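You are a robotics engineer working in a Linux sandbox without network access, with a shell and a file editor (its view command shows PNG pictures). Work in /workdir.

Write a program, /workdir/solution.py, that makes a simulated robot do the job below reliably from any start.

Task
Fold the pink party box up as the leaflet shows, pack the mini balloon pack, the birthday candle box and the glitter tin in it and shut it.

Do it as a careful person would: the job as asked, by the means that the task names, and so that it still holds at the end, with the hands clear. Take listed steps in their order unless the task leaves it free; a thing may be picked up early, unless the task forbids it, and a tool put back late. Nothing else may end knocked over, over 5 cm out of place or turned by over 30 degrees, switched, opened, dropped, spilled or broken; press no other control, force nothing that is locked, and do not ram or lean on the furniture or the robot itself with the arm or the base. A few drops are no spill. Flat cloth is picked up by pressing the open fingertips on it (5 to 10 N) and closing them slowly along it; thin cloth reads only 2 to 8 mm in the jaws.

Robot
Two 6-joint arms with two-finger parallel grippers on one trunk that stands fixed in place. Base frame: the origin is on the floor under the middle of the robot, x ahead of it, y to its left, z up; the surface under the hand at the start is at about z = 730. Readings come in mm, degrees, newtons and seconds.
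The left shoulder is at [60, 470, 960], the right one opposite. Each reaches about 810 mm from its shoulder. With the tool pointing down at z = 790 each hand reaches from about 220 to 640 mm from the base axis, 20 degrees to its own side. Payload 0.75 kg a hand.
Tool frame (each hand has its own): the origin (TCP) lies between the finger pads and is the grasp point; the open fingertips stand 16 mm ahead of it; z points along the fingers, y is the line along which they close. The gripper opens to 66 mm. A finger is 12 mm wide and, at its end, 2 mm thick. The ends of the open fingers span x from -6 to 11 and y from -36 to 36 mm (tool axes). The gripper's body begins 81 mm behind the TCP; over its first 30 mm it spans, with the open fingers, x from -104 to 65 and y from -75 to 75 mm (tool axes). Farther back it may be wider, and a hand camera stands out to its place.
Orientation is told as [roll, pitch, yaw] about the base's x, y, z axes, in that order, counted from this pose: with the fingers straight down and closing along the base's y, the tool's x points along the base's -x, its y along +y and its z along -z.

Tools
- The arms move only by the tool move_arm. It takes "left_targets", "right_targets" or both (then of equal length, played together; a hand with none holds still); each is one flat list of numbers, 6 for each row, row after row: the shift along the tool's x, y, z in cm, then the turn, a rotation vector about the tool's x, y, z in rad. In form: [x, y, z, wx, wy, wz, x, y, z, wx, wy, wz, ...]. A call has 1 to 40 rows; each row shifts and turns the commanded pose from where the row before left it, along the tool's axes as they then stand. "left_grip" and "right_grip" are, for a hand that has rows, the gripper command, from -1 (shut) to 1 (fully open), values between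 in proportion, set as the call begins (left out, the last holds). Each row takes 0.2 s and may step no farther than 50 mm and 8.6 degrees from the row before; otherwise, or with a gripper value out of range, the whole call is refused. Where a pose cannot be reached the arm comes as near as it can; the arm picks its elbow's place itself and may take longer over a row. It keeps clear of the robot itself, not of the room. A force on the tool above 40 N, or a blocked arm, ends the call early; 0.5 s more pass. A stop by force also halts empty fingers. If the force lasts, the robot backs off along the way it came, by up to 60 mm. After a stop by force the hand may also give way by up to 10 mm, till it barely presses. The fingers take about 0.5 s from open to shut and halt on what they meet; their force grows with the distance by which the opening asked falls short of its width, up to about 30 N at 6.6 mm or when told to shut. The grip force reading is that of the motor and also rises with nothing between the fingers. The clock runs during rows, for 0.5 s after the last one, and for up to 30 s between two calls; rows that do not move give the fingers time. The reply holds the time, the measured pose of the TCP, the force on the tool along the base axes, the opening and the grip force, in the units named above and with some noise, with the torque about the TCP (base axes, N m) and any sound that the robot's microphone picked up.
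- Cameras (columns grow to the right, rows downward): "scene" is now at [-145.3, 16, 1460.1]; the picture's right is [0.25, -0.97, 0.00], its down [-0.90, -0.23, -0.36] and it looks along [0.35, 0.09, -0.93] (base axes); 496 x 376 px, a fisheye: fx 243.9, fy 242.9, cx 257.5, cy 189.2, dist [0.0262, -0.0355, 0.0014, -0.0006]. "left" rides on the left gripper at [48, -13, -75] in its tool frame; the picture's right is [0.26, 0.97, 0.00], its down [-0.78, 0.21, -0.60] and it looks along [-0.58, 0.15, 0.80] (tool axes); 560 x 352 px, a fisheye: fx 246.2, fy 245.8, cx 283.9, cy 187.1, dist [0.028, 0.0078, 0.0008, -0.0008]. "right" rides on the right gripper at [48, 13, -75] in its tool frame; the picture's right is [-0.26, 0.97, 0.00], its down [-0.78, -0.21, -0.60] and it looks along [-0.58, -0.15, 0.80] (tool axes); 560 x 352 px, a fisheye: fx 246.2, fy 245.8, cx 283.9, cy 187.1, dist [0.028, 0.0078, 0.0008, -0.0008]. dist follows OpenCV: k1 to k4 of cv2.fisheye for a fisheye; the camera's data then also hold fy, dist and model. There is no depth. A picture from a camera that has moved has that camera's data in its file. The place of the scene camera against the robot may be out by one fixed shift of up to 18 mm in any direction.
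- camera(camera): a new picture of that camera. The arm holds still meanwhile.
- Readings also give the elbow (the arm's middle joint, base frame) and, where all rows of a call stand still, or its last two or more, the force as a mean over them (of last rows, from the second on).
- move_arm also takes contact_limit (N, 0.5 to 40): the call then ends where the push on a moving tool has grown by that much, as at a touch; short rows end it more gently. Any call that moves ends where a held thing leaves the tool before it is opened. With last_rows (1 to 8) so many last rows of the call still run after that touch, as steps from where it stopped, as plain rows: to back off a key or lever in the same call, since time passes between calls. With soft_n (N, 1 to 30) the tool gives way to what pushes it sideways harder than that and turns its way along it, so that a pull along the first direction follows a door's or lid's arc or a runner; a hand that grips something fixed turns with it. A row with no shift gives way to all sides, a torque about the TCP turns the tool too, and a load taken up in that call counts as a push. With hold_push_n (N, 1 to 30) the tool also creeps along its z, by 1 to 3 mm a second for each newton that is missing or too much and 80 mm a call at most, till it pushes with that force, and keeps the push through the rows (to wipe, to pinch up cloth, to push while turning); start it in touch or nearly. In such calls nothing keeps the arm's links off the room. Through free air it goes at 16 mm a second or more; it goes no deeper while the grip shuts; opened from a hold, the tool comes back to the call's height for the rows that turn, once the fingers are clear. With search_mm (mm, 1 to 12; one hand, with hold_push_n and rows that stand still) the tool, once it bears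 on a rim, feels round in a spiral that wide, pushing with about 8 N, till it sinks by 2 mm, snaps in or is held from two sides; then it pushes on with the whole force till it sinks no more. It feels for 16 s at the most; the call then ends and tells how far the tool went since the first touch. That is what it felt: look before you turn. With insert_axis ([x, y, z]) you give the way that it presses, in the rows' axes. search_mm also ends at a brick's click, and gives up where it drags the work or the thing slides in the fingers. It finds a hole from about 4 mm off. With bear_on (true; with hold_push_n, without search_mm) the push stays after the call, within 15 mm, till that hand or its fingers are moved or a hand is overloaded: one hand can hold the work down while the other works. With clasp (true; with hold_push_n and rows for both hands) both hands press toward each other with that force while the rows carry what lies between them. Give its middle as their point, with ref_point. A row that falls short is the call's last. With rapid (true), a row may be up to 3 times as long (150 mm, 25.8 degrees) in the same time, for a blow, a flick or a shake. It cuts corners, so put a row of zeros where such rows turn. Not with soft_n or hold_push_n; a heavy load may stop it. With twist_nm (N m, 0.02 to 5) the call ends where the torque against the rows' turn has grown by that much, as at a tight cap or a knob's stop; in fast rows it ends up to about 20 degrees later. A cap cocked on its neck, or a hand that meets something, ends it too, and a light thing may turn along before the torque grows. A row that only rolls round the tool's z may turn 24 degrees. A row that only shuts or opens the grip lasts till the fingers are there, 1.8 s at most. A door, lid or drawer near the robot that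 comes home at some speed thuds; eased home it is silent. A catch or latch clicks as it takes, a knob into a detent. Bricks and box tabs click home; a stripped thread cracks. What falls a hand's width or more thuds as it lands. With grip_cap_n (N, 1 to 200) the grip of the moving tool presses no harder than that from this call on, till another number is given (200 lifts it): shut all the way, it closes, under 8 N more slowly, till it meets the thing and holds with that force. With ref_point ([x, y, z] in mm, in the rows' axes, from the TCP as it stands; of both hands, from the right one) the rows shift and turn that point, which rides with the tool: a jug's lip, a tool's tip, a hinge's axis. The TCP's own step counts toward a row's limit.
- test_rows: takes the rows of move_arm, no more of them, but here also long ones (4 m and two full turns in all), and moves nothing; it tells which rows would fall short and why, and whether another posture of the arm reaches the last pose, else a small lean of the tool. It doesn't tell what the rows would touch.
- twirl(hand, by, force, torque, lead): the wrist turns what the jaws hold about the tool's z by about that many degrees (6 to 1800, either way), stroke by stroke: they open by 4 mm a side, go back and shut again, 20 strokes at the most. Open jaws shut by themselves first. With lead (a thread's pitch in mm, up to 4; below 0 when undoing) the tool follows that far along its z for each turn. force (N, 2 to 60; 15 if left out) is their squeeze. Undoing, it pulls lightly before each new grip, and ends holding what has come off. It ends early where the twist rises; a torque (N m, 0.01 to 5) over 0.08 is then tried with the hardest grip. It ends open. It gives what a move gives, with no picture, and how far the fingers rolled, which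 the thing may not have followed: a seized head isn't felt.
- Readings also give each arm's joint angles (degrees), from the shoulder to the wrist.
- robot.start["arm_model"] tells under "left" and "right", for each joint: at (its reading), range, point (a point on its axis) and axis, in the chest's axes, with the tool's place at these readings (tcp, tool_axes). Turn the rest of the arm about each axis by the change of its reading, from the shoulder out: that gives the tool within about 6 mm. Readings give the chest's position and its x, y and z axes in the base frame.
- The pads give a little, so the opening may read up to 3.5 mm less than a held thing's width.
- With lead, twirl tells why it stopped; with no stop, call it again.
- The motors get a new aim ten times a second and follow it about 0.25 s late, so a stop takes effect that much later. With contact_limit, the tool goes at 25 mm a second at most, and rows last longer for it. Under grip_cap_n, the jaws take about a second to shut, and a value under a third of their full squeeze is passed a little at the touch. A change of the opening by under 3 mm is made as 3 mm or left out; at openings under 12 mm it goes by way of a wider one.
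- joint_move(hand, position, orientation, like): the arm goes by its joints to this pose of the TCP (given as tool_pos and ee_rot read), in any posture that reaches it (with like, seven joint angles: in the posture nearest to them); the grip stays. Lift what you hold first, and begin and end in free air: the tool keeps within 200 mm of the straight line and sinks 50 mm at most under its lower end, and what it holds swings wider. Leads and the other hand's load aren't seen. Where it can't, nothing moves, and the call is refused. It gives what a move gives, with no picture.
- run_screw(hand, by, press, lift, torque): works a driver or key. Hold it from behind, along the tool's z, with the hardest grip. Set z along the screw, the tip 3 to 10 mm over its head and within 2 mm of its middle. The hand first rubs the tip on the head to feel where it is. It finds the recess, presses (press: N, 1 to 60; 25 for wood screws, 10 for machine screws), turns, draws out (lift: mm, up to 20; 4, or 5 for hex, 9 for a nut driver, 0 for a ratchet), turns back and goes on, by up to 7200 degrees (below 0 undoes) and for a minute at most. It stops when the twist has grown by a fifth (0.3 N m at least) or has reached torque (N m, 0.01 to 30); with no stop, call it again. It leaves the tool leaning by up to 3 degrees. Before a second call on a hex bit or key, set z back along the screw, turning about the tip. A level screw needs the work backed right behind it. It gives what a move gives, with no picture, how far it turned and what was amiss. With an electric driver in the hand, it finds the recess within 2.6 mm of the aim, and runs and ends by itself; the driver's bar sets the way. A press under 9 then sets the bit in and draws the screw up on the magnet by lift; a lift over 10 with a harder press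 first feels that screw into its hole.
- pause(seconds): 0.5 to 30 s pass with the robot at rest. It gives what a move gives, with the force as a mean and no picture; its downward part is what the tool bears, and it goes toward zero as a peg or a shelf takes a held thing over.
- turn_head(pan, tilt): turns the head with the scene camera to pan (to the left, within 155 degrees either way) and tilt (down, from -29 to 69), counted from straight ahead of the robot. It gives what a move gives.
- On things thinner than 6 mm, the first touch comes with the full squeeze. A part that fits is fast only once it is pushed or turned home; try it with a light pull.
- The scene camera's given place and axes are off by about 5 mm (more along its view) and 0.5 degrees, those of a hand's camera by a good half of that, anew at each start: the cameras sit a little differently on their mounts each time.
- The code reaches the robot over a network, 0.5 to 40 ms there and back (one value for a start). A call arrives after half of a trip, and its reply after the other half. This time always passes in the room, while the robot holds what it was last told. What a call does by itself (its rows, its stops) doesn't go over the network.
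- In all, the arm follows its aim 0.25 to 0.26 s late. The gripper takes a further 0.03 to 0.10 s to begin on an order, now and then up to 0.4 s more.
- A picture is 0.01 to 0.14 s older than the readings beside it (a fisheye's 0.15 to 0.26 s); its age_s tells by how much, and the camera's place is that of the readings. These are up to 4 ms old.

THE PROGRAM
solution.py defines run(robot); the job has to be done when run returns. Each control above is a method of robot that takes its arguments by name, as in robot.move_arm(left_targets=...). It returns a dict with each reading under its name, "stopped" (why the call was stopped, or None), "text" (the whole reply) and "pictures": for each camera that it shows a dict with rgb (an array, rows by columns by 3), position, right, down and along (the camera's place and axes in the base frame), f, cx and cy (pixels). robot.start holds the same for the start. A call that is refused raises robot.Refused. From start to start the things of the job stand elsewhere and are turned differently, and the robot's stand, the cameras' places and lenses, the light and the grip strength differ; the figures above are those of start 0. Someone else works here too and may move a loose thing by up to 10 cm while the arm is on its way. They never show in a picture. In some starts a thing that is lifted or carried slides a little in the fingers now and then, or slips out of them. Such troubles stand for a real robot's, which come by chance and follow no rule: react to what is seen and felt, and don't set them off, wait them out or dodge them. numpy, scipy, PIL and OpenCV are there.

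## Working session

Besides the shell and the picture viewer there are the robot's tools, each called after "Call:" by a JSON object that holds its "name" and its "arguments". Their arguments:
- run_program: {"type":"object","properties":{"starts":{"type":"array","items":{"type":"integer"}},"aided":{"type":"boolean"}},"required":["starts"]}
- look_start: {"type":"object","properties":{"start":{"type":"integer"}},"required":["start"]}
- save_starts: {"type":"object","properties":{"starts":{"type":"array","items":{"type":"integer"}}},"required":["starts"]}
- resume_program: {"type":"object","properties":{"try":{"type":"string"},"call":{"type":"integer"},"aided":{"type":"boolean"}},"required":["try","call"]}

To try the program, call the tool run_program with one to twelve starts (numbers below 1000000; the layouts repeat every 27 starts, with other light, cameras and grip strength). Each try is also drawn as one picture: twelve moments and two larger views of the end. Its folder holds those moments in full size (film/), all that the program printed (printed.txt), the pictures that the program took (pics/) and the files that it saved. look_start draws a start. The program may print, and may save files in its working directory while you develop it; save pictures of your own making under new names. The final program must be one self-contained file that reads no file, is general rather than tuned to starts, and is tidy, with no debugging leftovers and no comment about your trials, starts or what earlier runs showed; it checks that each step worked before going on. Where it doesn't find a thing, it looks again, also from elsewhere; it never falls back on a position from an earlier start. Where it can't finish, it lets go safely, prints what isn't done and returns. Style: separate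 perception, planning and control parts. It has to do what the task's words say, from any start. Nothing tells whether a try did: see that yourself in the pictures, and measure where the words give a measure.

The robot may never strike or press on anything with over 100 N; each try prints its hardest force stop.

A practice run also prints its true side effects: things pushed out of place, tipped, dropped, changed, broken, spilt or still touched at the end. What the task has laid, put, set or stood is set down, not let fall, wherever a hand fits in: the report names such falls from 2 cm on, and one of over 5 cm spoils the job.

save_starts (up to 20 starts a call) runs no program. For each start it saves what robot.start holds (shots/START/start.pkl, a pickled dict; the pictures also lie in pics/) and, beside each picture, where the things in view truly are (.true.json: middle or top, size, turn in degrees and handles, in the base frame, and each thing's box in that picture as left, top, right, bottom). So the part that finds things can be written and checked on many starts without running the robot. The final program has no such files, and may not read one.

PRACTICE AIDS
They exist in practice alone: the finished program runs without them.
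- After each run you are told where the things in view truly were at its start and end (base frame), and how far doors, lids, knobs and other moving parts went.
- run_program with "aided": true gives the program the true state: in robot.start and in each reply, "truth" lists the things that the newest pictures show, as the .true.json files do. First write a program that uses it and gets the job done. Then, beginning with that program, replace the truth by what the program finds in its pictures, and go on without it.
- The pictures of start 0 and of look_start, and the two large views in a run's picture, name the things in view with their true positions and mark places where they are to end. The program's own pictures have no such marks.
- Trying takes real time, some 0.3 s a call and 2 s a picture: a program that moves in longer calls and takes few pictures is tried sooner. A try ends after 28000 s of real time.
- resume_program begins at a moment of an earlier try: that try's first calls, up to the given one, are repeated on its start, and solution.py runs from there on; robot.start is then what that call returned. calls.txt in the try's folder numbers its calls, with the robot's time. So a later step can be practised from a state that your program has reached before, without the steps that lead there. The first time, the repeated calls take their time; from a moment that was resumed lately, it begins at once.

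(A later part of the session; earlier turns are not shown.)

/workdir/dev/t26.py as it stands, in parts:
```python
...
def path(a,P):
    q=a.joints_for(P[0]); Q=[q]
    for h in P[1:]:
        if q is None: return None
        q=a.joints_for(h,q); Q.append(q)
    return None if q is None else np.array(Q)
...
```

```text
truly, at the start (base frame, mm): pink party box middle [321.0, 210.0, 731.0], turned -90.0 degrees; mini balloon pack middle [383.0, -71.0, 747.0], turned 13.0 degrees; pink party box inside top [325.0, 210.0, 733.0], turned -90.0 degrees; birthday candle box middle [411.0, -238.0, 747.0], turned 6.0 degrees; glitter tin middle [397.0, -155.0, 747.0], turned 9.0 degrees; goods board middle [397.0, -155.0, 734.0], turned 9.0 degrees; pink party box right inner wall middle [322.0, 38.0, 731.0], turned to -0.0 degrees (shut 90.0, open 0.0); pink party box right outer wall middle [322.0, 99.0, 731.0], turned to -0.0 degrees (shut 90.0, open 0.0); pink party box front wall middle [242.0, 209.0, 731.0], turned to 0.0 degrees (shut 90.0, open 0.0); pink party box right front ear middle [244.0, 107.0, 731.0], turned to -0.0 degrees (shut 90.0, open 0.0); pink party box right wall top middle [322.0, 68.0, 731.0], turned to -0.0 degrees (shut 90.0, open 0.0); pink party box back wall middle [400.0, 210.0, 731.0], turned to -0.0 degrees (shut 90.0, open 0.0); pink party box right back ear middle [399.0, 108.0, 731.0], turned to 0.0 degrees (shut 90.0, open 0.0); pink party box left outer wall middle [320.0, 321.0, 731.0], turned to -0.0 degrees (shut 90.0, open 0.0); pink party box left front ear middle [242.0, 311.0, 731.0], turned to -0.0 degrees (shut 90.0, open 0.0); pink party box right lid wing middle [479.0, 119.0, 731.0], turned to 0.0 degrees (shut 90.0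, open 0.0)
truly, at the end (base frame, mm): pink party box inside top [318.0, 107.0, 733.0], turned -89.0 degrees; pink party box right wall top middle [316.0, 27.0, 787.0], turned to 82.4 degrees (shut 90.0, open 0.0); goods board middle [397.0, -155.0, 734.0], turned 9.0 degrees; pink party box right outer wall middle [316.0, 23.0, 759.0], turned to 89.5 degrees (shut 90.0, open 0.0); pink party box right inner wall middle [315.0, 31.0, 761.0], turned to 96.8 degrees (shut 90.0, open 0.0); pink party box right lid wing middle [316.0, 36.0, 764.0], turned to 93.6 degrees (shut 90.0, open 0.0); pink party box left wall top middle [313.0, 187.0, 787.0], turned to 85.1 degrees (shut 90.0, open 0.0); pink party box left outer wall middle [313.0, 191.0, 759.0], turned to 89.5 degrees (shut 90.0, open 0.0); pink party box left inner wall middle [313.0, 183.0, 760.0], turned to 94.1 degrees (shut 90.0, open 0.0); pink party box lid middle [315.0, 107.0, 784.0], turned to 91.5 degrees (shut 90.0, open 0.0); pink party box left front ear middle [284.0, 187.0, 758.0], turned to 89.4 degrees (shut 90.0, open 0.0); pink party box back wall middle [365.0, 108.0, 759.0], turned to 91.1 degrees (shut 90.0, open 0.0); pink party box front wall middle [262.0, 106.0, 759.0], turned to 89.3 degrees (shut 90.0, open 0.0); pink party box tuck flap middle [265.0, 106.0, 758.0], turned to 88.0 degrees (shut 90.0, open 0.0); box leaflet middle [600.0, 560.0, 863.0], turned -96.0 degrees; link lead middle [640.0, -147.0, 733.0]
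truly, parts that move: pink party box right inner wall turns from 90 (shut) to 0 (open) degrees: -0 at the start, -3.2 to 109.8 on the way, 96.8 at the end; pink party box right outer wall turns from 90 (shut) to 0 (open) degrees: -0 at the start, -6.3 to 90.5 on the way, 89.5 at the end; pink party box front wall turns from 90 (shut) to 0 (open) degrees: 0 at the start, 0 to 137.8 on the way, 89.3 at the end; pink party box right front ear turns from 90 (shut) to 0 (open) degrees: -0 at the start, -4.2 to 136.2 on the way, 89.4 at the end; pink party box right wall top turns from 90 (shut) to 0 (open) degrees: -0 at the start, -1.5 to 99.5 on the way, 82.4 at the end; pink party box back wall turns from 90 (shut) to 0 (open) degrees: -0 at the start, -0.1 to 136 on the way, 91.1 at the end; pink party box right back ear turns from 90 (shut) to 0 (open) degrees: 0 at the start, -1.4 to 138.8 on the way, 89.4 at the end; pink party box left outer wall turns from 90 (shut) to 0 (open) degrees: -0 at the start, -0.2 to 90.5 on the way, 89.5 at the end
The box is folded, packed and shut.

start 233: the program ran to its end; ended at 816 s after 507 calls; force stops 0; side effects: none; picture: runs/106_start233/film.png
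truly, at the start (base frame, mm): pink party box middle [240.0, 206.0, 731.0], turned -88.0 degrees; mini balloon pack middle [327.0, -94.0, 747.0], turned 46.0 degrees; pink party box inside top [244.0, 207.0, 733.0], turned -88.0 degrees; birthday candle box middle [441.0, -220.0, 747.0], turned 39.0 degrees; glitter tin middle [384.0, -157.0, 747.0], turned 42.0 degrees; goods board middle [384.0, -157.0, 734.0], turned 42.0 degrees; pink party box lid middle [397.0, 211.0, 731.0], turned to -0.0 degrees (shut 90.0, open 0.0); pink party box back wall middle [319.0, 209.0, 731.0], turned to -0.0 degrees (shut 90.0, open 0.0); pink party box right inner wall middle [245.0, 35.0, 731.0], turned to -0.0 degrees (shut 90.0, open 0.0); pink party box right lid wing middle [400.0, 119.0, 731.0], turned to 0.0 degrees (shut 90.0, open 0.0); pink party box left lid wing middle [395.0, 303.0, 731.0], turned to 0.0 degrees (shut 90.0, open 0.0); pink party box tuck flap middle [470.0, 213.0, 731.0], turned to -0.0 degrees (shut 90.0, open 0.0); pink party box right back ear middle [320.0, 106.0, 731.0], turned to 0.0 degrees (shut 90.0, open 0.0); pink party box left back ear middle [315.0, 311.0, 731.0], turned to 0.0 degrees (shut 90.0, open 0.0); link lead middle [640.0, -147.0, 733.0]; link plug middle [618.0, -14.0, 738.0], turned 166.0 degrees
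truly, at the end (base frame, mm): pink party box inside top [321.0, 103.0, 733.0], turned -88.0 degrees; goods board middle [384.0, -157.0, 734.0], turned 42.0 degrees; pink party box right wall top middle [320.0, 22.0, 787.0], turned to 90.0 degrees (shut 90.0, open 0.0); pink party box right outer wall middle [320.0, 19.0, 759.0], turned to 89.5 degrees (shut 90.0, open 0.0); pink party box right lid wing middle [320.0, 32.0, 764.0], turned to 92.5 degrees (shut 90.0, open 0.0); pink party box right inner wall middle [320.0, 26.0, 760.0], turned to 89.2 degrees (shut 90.0, open 0.0); pink party box left wall top middle [315.0, 183.0, 787.0], turned to 83.0 degrees (shut 90.0, open 0.0); pink party box left outer wall middle [315.0, 186.0, 759.0], turned to 89.5 degrees (shut 90.0, open 0.0); pink party box left inner wall middle [315.0, 179.0, 761.0], turned to 96.2 degrees (shut 90.0, open 0.0); pink party box lid middle [318.0, 103.0, 784.0], turned to 91.3 degrees (shut 90.0, open 0.0); pink party box left front ear middle [286.0, 182.0, 758.0], turned to 89.4 degrees (shut 90.0, open 0.0); pink party box back wall middle [368.0, 104.0, 759.0], turned to 91.3 degrees (shut 90.0, open 0.0); pink party box tuck flap middle [269.0, 101.0, 758.0], turned to 88.2 degrees (shut 90.0, open 0.0); pink party box front wall middle [266.0, 101.0, 759.0], turned to 89.2 degrees (shut 90.0, open 0.0); box leaflet middle [621.0, 529.0, 863.0], turned -99.0 degrees; link lead middle [640.0, -147.0, 733.0]
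truly, parts that move: pink party box lid turns from 90 (shut) to 0 (open) degrees: -0 at the start, -6.6 to 91.3 on the way, 91.3 at the end; pink party box back wall turns from 90 (shut) to 0 (open) degrees: -0 at the start, -0.4 to 134.5 on the way, 91.3 at the end; pink party box right inner wall turns from 90 (shut) to 0 (open) degrees: -0 at the start, -2.8 to 110.2 on the way, 89.2 at the end; pink party box right lid wing turns from 90 (shut) to 0 (open) degrees: 0 at the start, -12.3 to 156 on the way, 92.5 at the end; pink party box left lid wing turns from 90 (shut) to 0 (open) degrees: 0 at the start, -3.5 to 163.9 on the way, 97.4 at the end; pink party box tuck flap turns from 90 (shut) to 0 (open) degrees: -0 at the start, -0 to 110 on the way, 88.2 at the end; pink party box right back ear turns from 90 (shut) to 0 (open) degrees: 0 at the start, -0.2 to 138.4 on the way, 89.4 at the end; pink party box left back ear turns from 90 (shut) to 0 (open) degrees: 0 at the start, -0.7 to 141.9 on the way, 89.4 at the end
The box is folded, packed and shut.

start 234: the program ran to its end; ended at 826 s after 525 calls; force stops 0; side effects: none; picture: runs/106_start234/film.png
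truly, at the start (base frame, mm): pink party box middle [416.0, 221.0, 731.0], turned -68.0 degrees; mini balloon pack middle [519.0, -100.0, 747.0], turned -83.0 degrees; pink party box inside top [420.0, 223.0, 733.0], turned -68.0 degrees; birthday candle box middle [350.0, -110.0, 747.0], turned -90.0 degrees; glitter tin middle [434.0, -105.0, 747.0], turned -87.0 degrees; goods board middle [434.0, -105.0, 734.0], turned -87.0 degrees; pink party box front wall middle [343.0, 191.0, 731.0], turned to 0.0 degrees (shut 90.0, open 0.0); pink party box left front ear middle [305.0, 286.0, 731.0], turned to -0.0 degrees (shut 90.0, open 0.0); pink party box left outer wall middle [374.0, 324.0, 731.0], turned to -0.0 degrees (shut 90.0, open 0.0); pink party box left wall top middle [362.0, 353.0, 731.0], turned to -0.0 degrees (shut 90.0, open 0.0); pink party box back wall middle [489.0, 252.0, 731.0], turned to -0.0 degrees (shut 90.0, open 0.0); pink party box right front ear middle [383.0, 97.0, 731.0], turned to -0.0 degrees (shut 90.0, open 0.0); pink party box left back ear middle [449.0, 346.0, 731.0], turned to 0.0 degrees (shut 90.0, open 0.0); pink party box right outer wall middle [458.0, 119.0, 731.0], turned to -0.0 degrees (shut 90.0, open 0.0); pink party box left inner wall middle [351.0, 380.0, 731.0], turned to -0.0 degrees (shut 90.0, open 0.0); pink party box right wall top middle [470.0, 90.0, 731.0], turned to -0.0 degrees (shut 90.0, open 0.0)
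truly, at the end (base frame, mm): pink party box inside top [316.0, 107.0, 733.0], turned -91.0 degrees; pink party box right wall top middle [310.0, 27.0, 787.0], turned to 82.2 degrees (shut 90.0, open 0.0); goods board middle [434.0, -105.0, 734.0], turned -87.0 degrees; pink party box right outer wall middle [310.0, 23.0, 759.0], turned to 89.5 degrees (shut 90.0, open 0.0); pink party box right inner wall middle [311.0, 30.0, 761.0], turned to 96.9 degrees (shut 90.0, open 0.0); pink party box right lid wing middle [311.0, 37.0, 764.0], turned to 96.9 degrees (shut 90.0, open 0.0); pink party box left wall top middle [314.0, 187.0, 787.0], turned to 78.9 degrees (shut 90.0, open 0.0); pink party box lid middle [313.0, 107.0, 784.0], turned to 91.3 degrees (shut 90.0, open 0.0); pink party box left outer wall middle [314.0, 190.0, 759.0], turned to 89.6 degrees (shut 90.0, open 0.0); pink party box left inner wall middle [314.0, 183.0, 761.0], turned to 100.2 degrees (shut 90.0, open 0.0); pink party box left front ear middle [285.0, 188.0, 758.0], turned to 89.4 degrees (shut 90.0, open 0.0); pink party box back wall middle [363.0, 106.0, 759.0], turned to 91.3 degrees (shut 90.0, open 0.0); pink party box tuck flap middle [263.0, 108.0, 758.0], turned to 88.3 degrees (shut 90.0, open 0.0); pink party box front wall middle [260.0, 108.0, 759.0], turned to 89.1 degrees (shut 90.0, open 0.0)
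truly, parts that move: pink party box front wall turns from 90 (shut) to 0 (open) degrees: 0 at the start, 0 to 138.8 on the way, 89.1 at the end; pink party box left front ear turns from 90 (shut) to 0 (open) degrees: -0 at the start, -5.8 to 138.8 on the way, 89.4 at the end; pink party box left outer wall turns from 90 (shut) to 0 (open) degrees: -0 at the start, -0.2 to 90.5 on the way, 89.6 at the end; pink party box left wall top turns from 90 (shut) to 0 (open) degrees: -0 at the start, -0 to 99.2 on the way, 78.9 at the end; pink party box back wall turns from 90 (shut) to 0 (open) degrees: -0 at the start, -0.6 to 136.4 on the way, 91.3 at the end; pink party box right front ear turns from 90 (shut) to 0 (open) degrees: -0 at the start, -5.8 to 137.6 on the way, 89.4 at the end; pink party box left back ear turns from 90 (shut) to 0 (open) degrees: 0 at the start, -2.3 to 145 on the way, 89.5 at the end; pink party box right outer wall turns from 90 (shut) to 0 (open) degrees: -0 at the start, -7.3 to 90.5 on the way, 89.5 at the end
The box is folded, packed and shut.

start 248: the program ran to its end; ended at 866 s after 528 calls; force stops 0; side effects: none; picture: runs/106_start248/film.png
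truly, at the start (base frame, mm): pink party box middle [470.0, 286.0, 731.0], turned -87.0 degrees; mini balloon pack middle [491.0, -233.0, 747.0], turned 162.0 degrees; pink party box inside top [474.0, 286.0, 733.0], turned -87.0 degrees; birthday candle box middle [555.0, -76.0, 747.0], turned 155.0 degrees; glitter tin middle [523.0, -154.0, 747.0], turned 158.0 degrees; pink party box right front ear middle [398.0, 180.0, 731.0], turned to -0.0 degrees (shut 90.0, open 0.0); pink party box front wall middle [391.0, 282.0, 731.0], turned to 0.0 degrees (shut 90.0, open 0.0); pink party box right outer wall middle [476.0, 175.0, 731.0], turned to -0.0 degrees (shut 90.0, open 0.0); pink party box right wall top middle [478.0, 145.0, 731.0], turned to -0.0 degrees (shut 90.0, open 0.0); pink party box right inner wall middle [479.0, 115.0, 731.0], turned to -0.0 degrees (shut 90.0, open 0.0); pink party box right back ear middle [553.0, 188.0, 731.0], turned to 0.0 degrees (shut 90.0, open 0.0); pink party box left front ear middle [387.0, 384.0, 731.0], turned to -0.0 degrees (shut 90.0, open 0.0); pink party box back wall middle [549.0, 291.0, 731.0], turned to -0.0 degrees (shut 90.0, open 0.0); pink party box left outer wall middle [464.0, 397.0, 731.0], turned to -0.0 degrees (shut 90.0, open 0.0); pink party box left wall top middle [462.0, 428.0, 731.0], turned to -0.0 degrees (shut 90.0, open 0.0); pink party box right lid wing middle [632.0, 203.0, 731.0], turned to 0.0 degrees (shut 90.0, open 0.0)
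truly, at the end (base frame, mm): pink party box inside top [365.0, 103.0, 733.0], turned -90.0 degrees; pink party box right wall top middle [360.0, 23.0, 787.0], turned to 82.4 degrees (shut 90.0, open 0.0); pink party box right outer wall middle [360.0, 20.0, 759.0], turned to 89.5 degrees (shut 90.0, open 0.0); pink party box right inner wall middle [360.0, 27.0, 761.0], turned to 96.7 degrees (shut 90.0, open 0.0); pink party box right lid wing middle [361.0, 33.0, 764.0], turned to 94.3 degrees (shut 90.0, open 0.0); pink party box left wall top middle [361.0, 184.0, 787.0], turned to 84.0 degrees (shut 90.0, open 0.0); goods board middle [523.0, -154.0, 734.0], turned 158.0 degrees; pink party box left outer wall middle [361.0, 187.0, 759.0], turned to 89.5 degrees (shut 90.0, open 0.0); pink party box lid middle [361.0, 103.0, 784.0], turned to 91.5 degrees (shut 90.0, open 0.0); pink party box left inner wall middle [361.0, 180.0, 761.0], turned to 95.2 degrees (shut 90.0, open 0.0); pink party box front wall middle [309.0, 104.0, 759.0], turned to 89.4 degrees (shut 90.0, open 0.0); pink party box tuck flap middle [312.0, 104.0, 758.0], turned to 88.0 degrees (shut 90.0, open 0.0); pink party box back wall middle [412.0, 103.0, 759.0], turned to 91.1 degrees (shut 90.0, open 0.0)
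truly, parts that move: pink party box right front ear turns from 90 (shut) to 0 (open) degrees: -0 at the start, -5.6 to 139.9 on the way, 89.4 at the end; pink party box front wall turns from 90 (shut) to 0 (open) degrees: 0 at the start, 0 to 138.7 on the way, 89.4 at the end; pink party box right outer wall turns from 90 (shut) to 0 (open) degrees: -0 at the start, -7.3 to 90.5 on the way, 89.5 at the end; pink party box right wall top turns from 90 (shut) to 0 (open) degrees: -0 at the start, -1.1 to 99.6 on the way, 82.4 at the end; pink party box right inner wall turns from 90 (shut) to 0 (open) degrees: -0 at the start, -3.9 to 109.2 on the way, 96.7 at the end; pink party box right back ear turns from 90 (shut) to 0 (open) degrees: 0 at the start, -0.6 to 142.6 on the way, 89.5 at the end; pink party box left front ear turns from 90 (shut) to 0 (open) degrees: -0 at the start, -5.6 to 141.6 on the way, 89.4 at the end; pink party box back wall turns from 90 (shut) to 0 (open) degrees: -0 at the start, -0.3 to 135 on the way, 91.1 at the end
The box is folded, packed and shut.
```

```bash
cd /workdir; sed -n 57,135p runs/106_start230/calls.txt | awk 'NR>1{printf "%s %s %.1f; ",$1,substr($4,1,3),$2-p} {p=$2}'; echo; ls runs/106_start230/pics | grep png | tr '\n' ' '; python3 - <<'EOF'
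import cv2,glob,numpy as np,os
fs=[f for f in sorted(glob.glob('/workdir/runs/106_start230/pics/*.png')) if 69<=int(os.path.basename(f)[:3])<=112][:12]
T=[]
for f in fs:
    a=cv2.imread(f); a=cv2.copyMakeBorder(a,0,376-a.shape[0],0,560-a.shape[1],cv2.BORDER_CONSTANT); cv2.putText(a,os.path.basename(f),(5,20),0,.7,(255,255,255),2); T.append(a)
while len(T)%3: T.append(0*T[0])
cv2.imwrite('/workdir/v/f230.png',np.vstack([np.hstack(T[i:i+3]) for i in range(0,len(T),3)]))
EOF
```

```text
58 mov 3.0; 59 cam 0.0; 60 pau 1.0; 61 cam 0.1; 62 mov 1.5; 63 mov 1.0; 64 mov 0.7; 65 mov 0.7; 66 mov 0.8; 67 mov 2.3; 68 mov 0.7; 69 mov 1.4; 70 cam 0.0; 71 pau 1.0; 72 cam 0.1; 73 mov 3.4; 74 cam 0.0; 75 pau 1.0; 76 cam 0.1; 77 mov 0.7; 78 mov 1.2; 79 mov 0.9; 80 mov 0.7; 81 mov 0.8; 82 mov 1.9; 83 mov 0.9; 84 mov 3.0; 85 mov 0.9; 86 mov 0.9; 87 mov 1.6; 88 mov 1.1; 89 mov 1.5; 90 cam 0.1; 91 pau 1.0; 92 cam 0.0; 93 mov 2.1; 94 cam 0.1; 95 pau 1.0; 96 cam 0.0; 97 mov 0.9; 98 cam 0.0; 99 pau 1.1; 100 cam 0.0; 101 mov 0.9; 102 cam 0.0; 103 pau 1.0; 104 cam 0.0; 105 mov 0.9; 106 mov 1.1; 107 mov 0.8; 108 mov 1.1; 109 mov 3.5; 110 mov 0.8; 111 cam 0.0; 112 mov 2.6; 113 pau 1.0; 114 cam 0.0; 115 mov 5.9; 116 pau 1.0; 117 cam 0.1; 118 mov 3.9; 119 mov 2.6; 120 pau 1.0; 121 cam 0.0; 122 mov 6.0; 123 pau 1.0; 124 cam 0.1; 125 mov 4.7; 126 mov 4.9; 127 cam 0.1; 128 pau 1.0; 129 cam 0.0; 130 mov 1.0; 131 mov 1.1; 132 mov 0.9; 133 mov 1.5; 134 mov 0.8; 135 mov 3.2; 
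000_left.png 000_right.png 000_scene.png 002_scene.png 010_left.png 013_left.png 017_left.png 021_left.png 024_left.png 028_left.png 031_left.png 035_left.png 040_right.png 044_right.png 048_right.png 051_right.png 055_right.png 058_right.png 062_right.png 066_right.png 070_scene.png 072_scene.png 074_left.png 084_scene.png 086_left.png 088_scene.png 090_left.png 106_scene.png 108_left.png 110_scene.png 112_left.png 114_scene.png 116_left.png 118_scene.png 120_left.png 128_scene.png 131_left.png 135_left.png 140_right.png 143_right.png 147_scene.png 149_left.png 156_scene.png 159_left.png 163_left.png 167_right.png 171_right.png 174_scene.png 176_left.png 178_scene.png 180_left.png 187_scene.png 190_left.png 193_left.png 198_right.png 201_right.png 205_scene.png 207_left.png 
```

View /workdir/runs/106_start230/film.png

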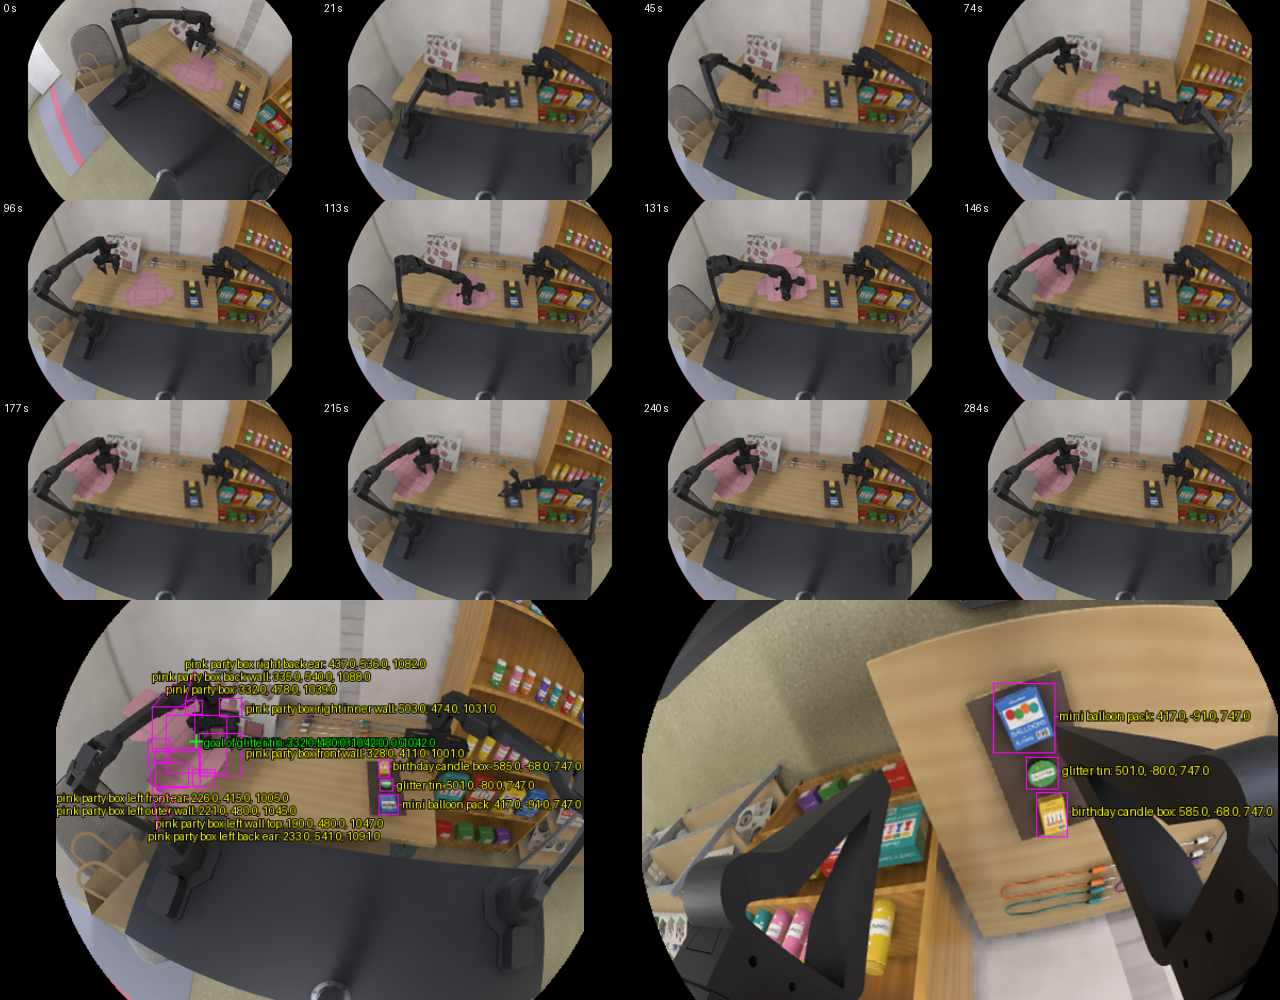

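View /workdir/v/f230.png

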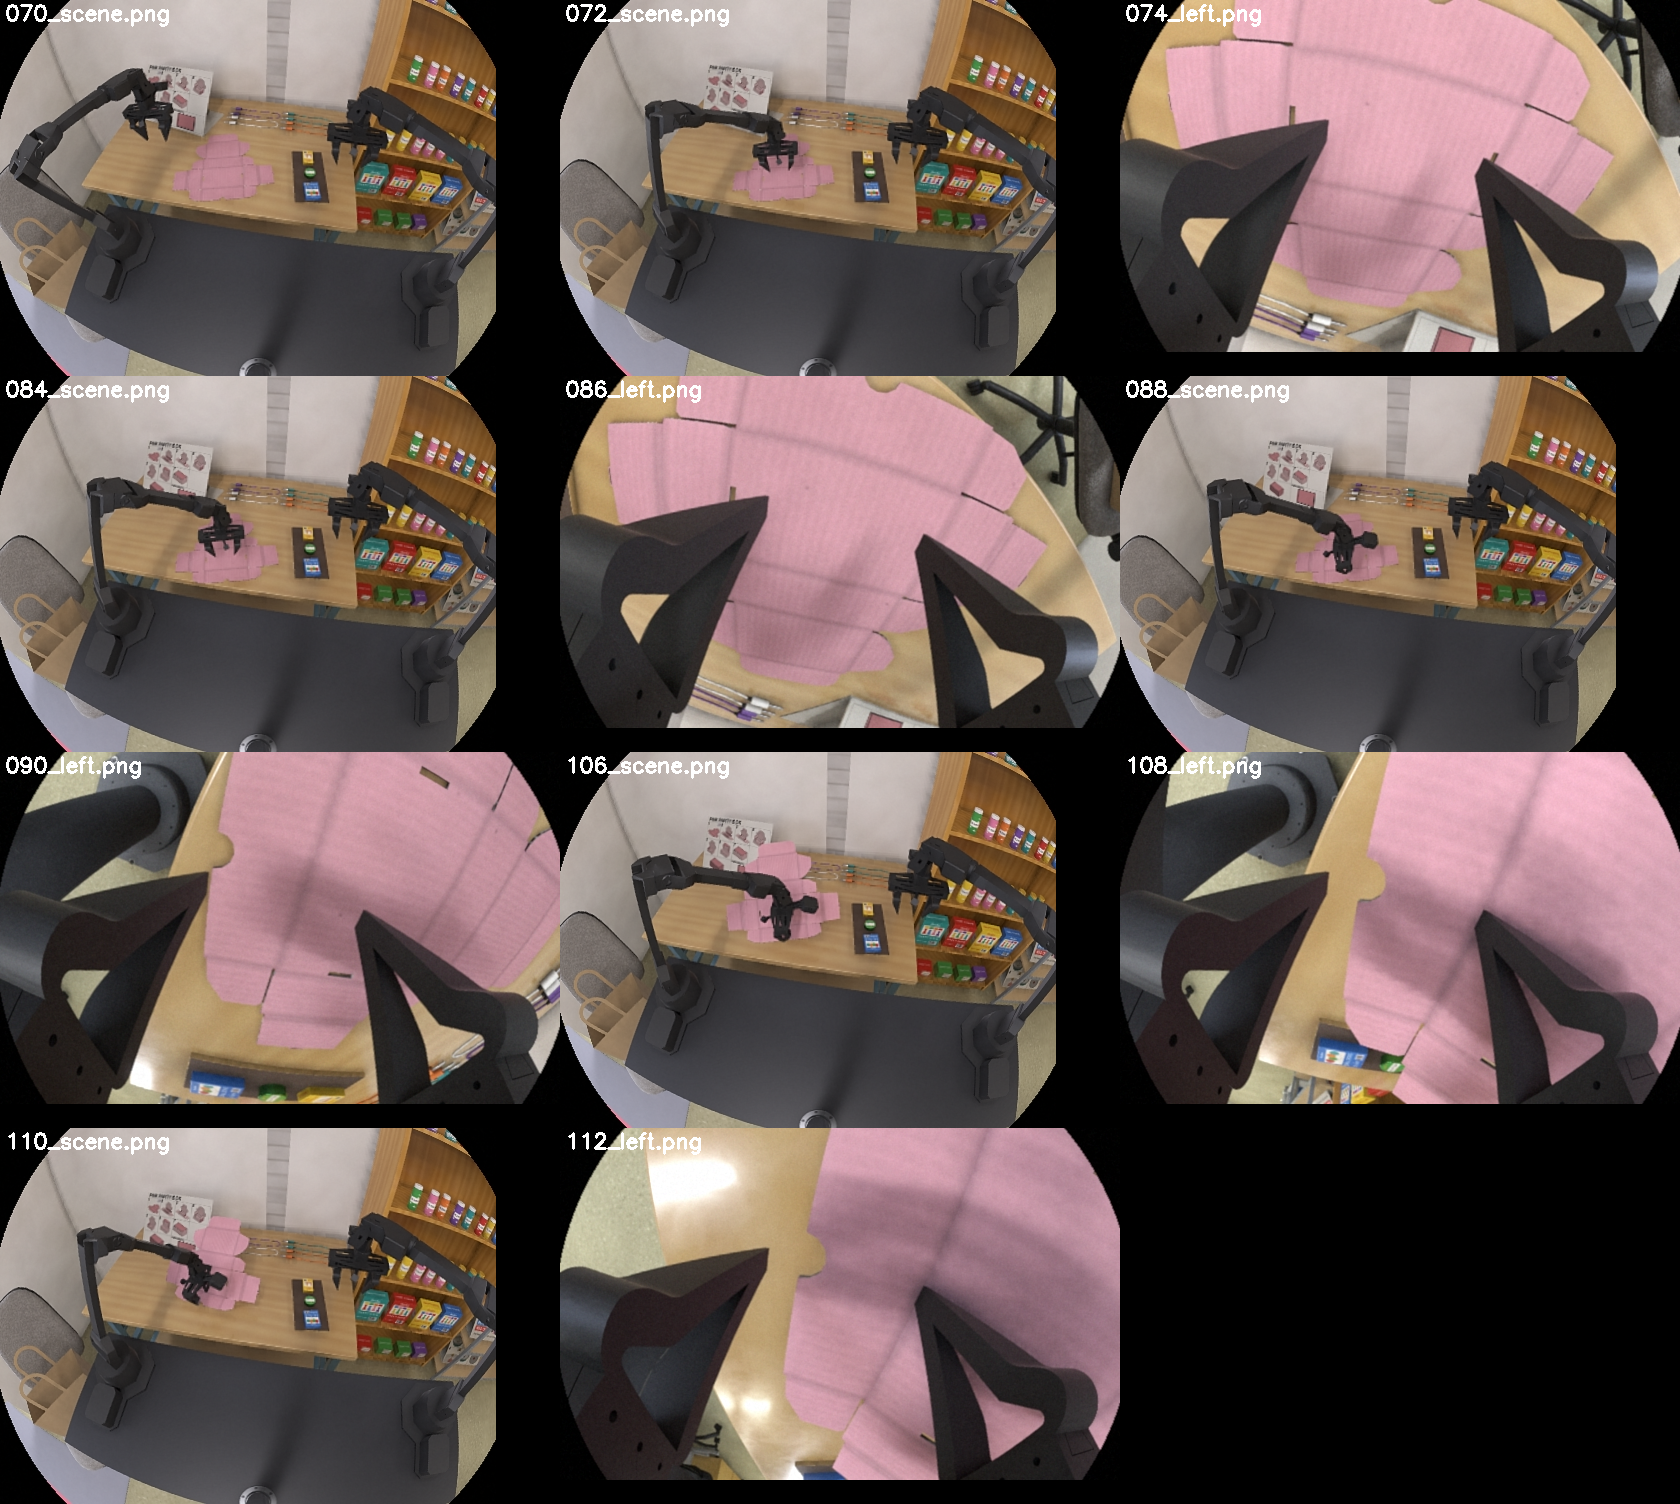

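```bash
cd /workdir && cat dev/base.py | head -70; ls runs/106_start230; grep -h -E "lever_front_wall:1(06|13|15)|roll_back|leave_lever" runs/105_start203/trace.txt runs/105_start149/trace.txt | cut -c1-140
```

```text
import numpy as np, pickle
from scipy.spatial.transform import Rotation as Ro
R0=np.diag([-1.,1,-1])
def rot(rpy): return Ro.from_euler('xyz',rpy,degrees=True).as_matrix()@R0
def rpy(R): return Ro.from_matrix(R@R0).as_euler('xyz',degrees=True)
def Rx(a): return Ro.from_euler('x',a,degrees=True).as_matrix()
def Ry(a): return Ro.from_euler('y',a,degrees=True).as_matrix()
def Rz(a): return Ro.from_euler('z',a,degrees=True).as_matrix()
class Logged:
    """Wraps the robot, keeps every call and reply in log.pkl"""
    def __init__(s,robot):
        s._r=robot; s.start=robot.start; s.Refused=robot.Refused; s.f=open('log.pkl','wb'); s.tag=''; s.n=0
        s._put('start',{},robot.start)
    def _put(s,name,k,o):
        o=dict(o); s.last=o
        pickle.dump((s.n,s.tag,name,k,o),s.f); s.f.flush(); s.n+=1
    def note(s,name,**k):
        pickle.dump((s.n-1,s.tag,'note:'+name,k,{}),s.f); s.f.flush()
    def __getattr__(s,name):
        def call(**k):
            o=getattr(s._r,name)(**k); s._put(name,k,o); return o
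        return call
def readlog(path):
    out=[]
    with open(path+'/log.pkl','rb') as f:
        while True:
            try: out.append(pickle.load(f))
            except EOFError: return out
class Arm:
    def __init__(s,robot,side):
        s.r=robot;s.side=side
        s.p=np.array(robot.start[side+'_tool_pos'],float); s.R=rot(robot.start[side+'_ee_rot'])
    def go(s,p,R=None,step=30,still=0,**k):
        p=np.array(p,float); R=s.R if R is None else R
        rv=Ro.from_matrix(s.R.T@R).as_rotvec()
        n=int(max(1,np.ceil(np.linalg.norm(p-s.p)/step),np.ceil(np.linalg.norm(rv)/0.14)))
        rows=[];Rc=s.R.copy()
        for i in range(n):
            rows+=list(Rc.T@(p-s.p)/n/10)+list(rv/n)
            Rc=Rc@Ro.from_rotvec(rv/n).as_matrix()
        rows+=[0]*6*still
        if 'grip' in k: k[s.side+'_grip']=k.pop('grip')
        o=s.r.move_arm(**{s.side+'_targets':[float(x) for x in rows]},**k)
        s.p=p;s.R=R
        s.r.note('cmd',side=s.side,p=p,R=R)
        return o
calls.txt
film
film.png
pics
printed.txt
solution.py
82 117s lever_front_wall:106<raise_long_walls l [-71 -4 2] e[1 0 -0] g57.7 F[3 -2 21]  box[409 233 16 0]
83 118s lever_front_wall:113<raise_long_walls l [-72 -4 3] e[-0 0 0] g57.7 F[-3 6 21] 
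84 120s lever_front_wall:115<raise_long_walls l [-57 -4 23] e[1 1 0] g49.6 F[-8 8 28] fw=68
85 121s roll_back:143<leave_lever l [-57 -4 23] e[-0 -0 0] g49.6 F[2 -2 14] 
86 122s roll_back:143<leave_lever l [-58 -4 24] e[1 -0 -0] g51.5 F[7 -5 16] fw=33
87 124s roll_back:143<leave_lever l [-69 -4 15] e[0 -1 -0] g57.4 F[4 -4 15] 
88 125s leave_lever:131<lever_front_wall l [-69 -5 67] e[-1 -0 -3] g58.5 F[-0 0 -5] 
102 137s lever_front_wall:106<raise_long_walls l [-65 28 2] e[3 0 -0] g41.7 F[6 -3 20] fw=49 box[401 232 16 -0]
103 143s lever_front_wall:115<raise_long_walls l [-45 29 6] e[7 1 -8] g6.7 F[-0 1 14] fw=139 lfe=-9 rfe=-9
104 144s roll_back:143<leave_lever l [-45 29 6] e[0 0 -0] g6.4 F[-7 3 14] 
105 147s roll_back:143<leave_lever l [-54 28 3] e[-7 -1 -0] g3.1 F[-3 -2 18] fw=83 lfe=-0 rfe=-0
106 148s leave_lever:134<lever_front_wall l [-54 28 3] e[-1 2 -1] g2.8 F[4 -5 -5] 
107 149s let_go<leave_lever:135<lever_front_wall l [-68 27 82] e[1 0 -1] g39.8 F[-0 1 -6] fw=80
82 117s lever_front_wall:106<raise_long_walls l [-72 -4 2] e[2 -0 0] g59.8 F[4 -2 24]  box[408 232 16 0]
83 118s lever_front_wall:113<raise_long_walls l [-71 -4 3] e[0 0 0] g59.2 F[-5 6 24] 
84 122s lever_front_wall:115<raise_long_walls l [-57 -4 24] e[1 0 -0] g50.2 F[-9 10 28] fw=69
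85 122s roll_back:143<leave_lever l [-57 -4 24] e[0 0 0] g50.2 F[-5 5 17] 
86 123s roll_back:143<leave_lever l [-58 -4 24] e[1 -0 -1] g51.5 F[7 -4 15] fw=34
87 125s roll_back:143<leave_lever l [-68 -4 15] e[0 0 -0] g57.0 F[5 -2 16] 
88 126s leave_lever:131<lever_front_wall l [-70 -4 70] e[-2 0 -0] g58.6 F[-1 1 -5] 
102 138s lever_front_wall:106<raise_long_walls l [-67 28 2] e[6 0 0] g45.1 F[5 -1 22] fw=46 box[402 230 16 -0]
103 144s lever_front_wall:115<raise_long_walls l [-47 28 6] e[7 -0 -9] g6.7 F[-2 3 15] fw=138 lfe=-8 rfe=-8
104 145s roll_back:143<leave_lever l [-46 28 6] e[0 0 -0] g6.7 F[-9 7 18] 
105 148s roll_back:143<leave_lever l [-55 27 3] e[-7 -1 -0] g3.2 F[-4 0 24] fw=84 lfe=-1 rfe=-1
106 149s leave_lever:134<lever_front_wall l [-55 27 3] e[-1 -0 -1] g2.9 F[3 -4 0] 
107 151s let_go<leave_lever:135<lever_front_wall l [-70 27 80] e[-0 0 -2] g40.0 F[2 -1 -5] fw=80
```

```bash
cd /workdir && cat > solution.py <<'EOF'
import sys; sys.path.insert(0,'/workdir/dev')
from traced import *
class Short(Traced):
    def raise_front_wall(s): raise SystemExit
def run(robot):
    try: Short(robot).run()
    except SystemExit: pass
EOF
```

```text
(no output)
```

Call:
{"name": "run_program", "arguments": {"starts": [230], "aided": true}}

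```text
start 230: the program ran to its end; ended at 157 s after 111 calls; force stops 0; side effects: none; picture: runs/107_start230/film.png
truly, at the start (base frame, mm): pink party box middle [437.0, 256.0, 731.0], turned -75.0 degrees; mini balloon pack middle [417.0, -91.0, 747.0], turned 102.0 degrees; pink party box inside top [441.0, 257.0, 733.0], turned -75.0 degrees; birthday candle box middle [585.0, -68.0, 747.0], turned 95.0 degrees; glitter tin middle [501.0, -80.0, 747.0], turned 98.0 degrees; pink party box front wall middle [361.0, 236.0, 731.0], turned to 0.0 degrees (shut 90.0, open 0.0); pink party box left front ear middle [336.0, 335.0, 731.0], turned to -0.0 degrees (shut 90.0, open 0.0); pink party box left outer wall middle [408.0, 363.0, 731.0], turned to -0.0 degrees (shut 90.0, open 0.0); pink party box right front ear middle [388.0, 137.0, 731.0], turned to -0.0 degrees (shut 90.0, open 0.0); pink party box left wall top middle [400.0, 393.0, 731.0], turned to -0.0 degrees (shut 90.0, open 0.0); pink party box right outer wall middle [465.0, 149.0, 731.0], turned to -0.0 degrees (shut 90.0, open 0.0); pink party box left inner wall middle [393.0, 422.0, 731.0], turned to -0.0 degrees (shut 90.0, open 0.0); pink party box back wall middle [513.0, 276.0, 731.0], turned to -0.0 degrees (shut 90.0, open 0.0); pink party box left back ear middle [486.0, 375.0, 731.0], turned to 0.0 degrees (shut 90.0, open 0.0); pink party box right wall top middle [473.0, 119.0, 731.0], turned to -0.0 degrees (shut 90.0, open 0.0); pink party box right back ear middle [538.0, 177.0, 731.0], turned to 0.0 degrees (shut 90.0, open 0.0)
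truly, at the end (base frame, mm): pink party box middle [402.0, 230.0, 732.0], turned -74.0 degrees; mini balloon pack middle [417.0, -91.0, 747.0], turned 102.0 degrees; pink party box inside top [406.0, 231.0, 733.0], turned -74.0 degrees; birthday candle box middle [585.0, -68.0, 747.0], turned 95.0 degrees; glitter tin middle [501.0, -80.0, 747.0], turned 98.0 degrees; pink party box front wall middle [347.0, 215.0, 758.0], turned to 77.8 degrees (shut 90.0, open 0.0); pink party box left front ear middle [319.0, 313.0, 757.0], turned to -1.4 degrees (shut 90.0, open 0.0); pink party box left outer wall middle [372.0, 337.0, 732.0], turned to 0.1 degrees (shut 90.0, open 0.0); pink party box right front ear middle [375.0, 116.0, 757.0], turned to -1.4 degrees (shut 90.0, open 0.0); pink party box left wall top middle [364.0, 367.0, 732.0], turned to -0.0 degrees (shut 90.0, open 0.0); pink party box back wall middle [479.0, 252.0, 731.0], turned to 0.0 degrees (shut 90.0, open 0.0); pink party box right outer wall middle [433.0, 123.0, 732.0], turned to 0.1 degrees (shut 90.0, open 0.0); pink party box left inner wall middle [356.0, 395.0, 732.0], turned to -0.0 degrees (shut 90.0, open 0.0); pink party box left back ear middle [449.0, 350.0, 732.0], turned to 0.1 degrees (shut 90.0, open 0.0); pink party box right wall top middle [441.0, 94.0, 732.0], turned to -0.1 degrees (shut 90.0, open 0.0); pink party box right back ear middle [505.0, 153.0, 732.0], turned to 0.1 degrees (shut 90.0, open 0.0)
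truly, parts that move: pink party box front wall turns from 90 (shut) to 0 (open) degrees: 0 at the start, 0 to 135.1 on the way, 77.8 at the end; pink party box left front ear turns from 90 (shut) to 0 (open) degrees: -0 at the start, -1.4 to 0.1 on the way, -1.4 at the end; pink party box left outer wall turns from 90 (shut) to 0 (open) degrees: -0 at the start, -0 to 0.9 on the way, 0.1 at the end; pink party box right front ear turns from 90 (shut) to 0 (open) degrees: -0 at the start, -1.4 to -0 on the way, -1.4 at the end; pink party box left wall top turns from 90 (shut) to 0 (open) degrees: -0 at the start, -0 to -0 on the way, -0 at the end; pink party box right outer wall turns from 90 (shut) to 0 (open) degrees: -0 at the start, -0 to 0.6 on the way, 0.1 at the end; pink party box left inner wall turns from 90 (shut) to 0 (open) degrees: -0 at the start, -0 to -0 on the way, -0 at the end; pink party box back wall turns from 90 (shut) to 0 (open) degrees: -0 at the start, -0 to -0 on the way, 0 at the end
```

```bash
cd /workdir; ls; md5sum solution.py old/solution_106.py final/solution.py; wc -l src/*.py; cat solution.py | head -60
```

```text
__pycache__
dev
dry.sh
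final
log.pkl
old
pics
runs
shots
solution.py
src
start0
v
44f38c9481e80412d7a2112726914ce7  solution.py
e0d767718ad1750fd3dce702620afd05  old/solution_106.py
e0d767718ad1750fd3dce702620afd05  final/solution.py
   93 src/box.py
  280 src/control.py
   91 src/geom.py
   83 src/kinematics.py
  264 src/plan.py
  112 src/room.py
  344 src/sight.py
  708 src/steps.py
   99 src/watch.py
 2074 total
import sys; sys.path.insert(0,'/workdir/dev')
from traced import *
class Short(Traced):
    def raise_front_wall(s): raise SystemExit
def run(robot):
    try: Short(robot).run()
    except SystemExit: pass
```

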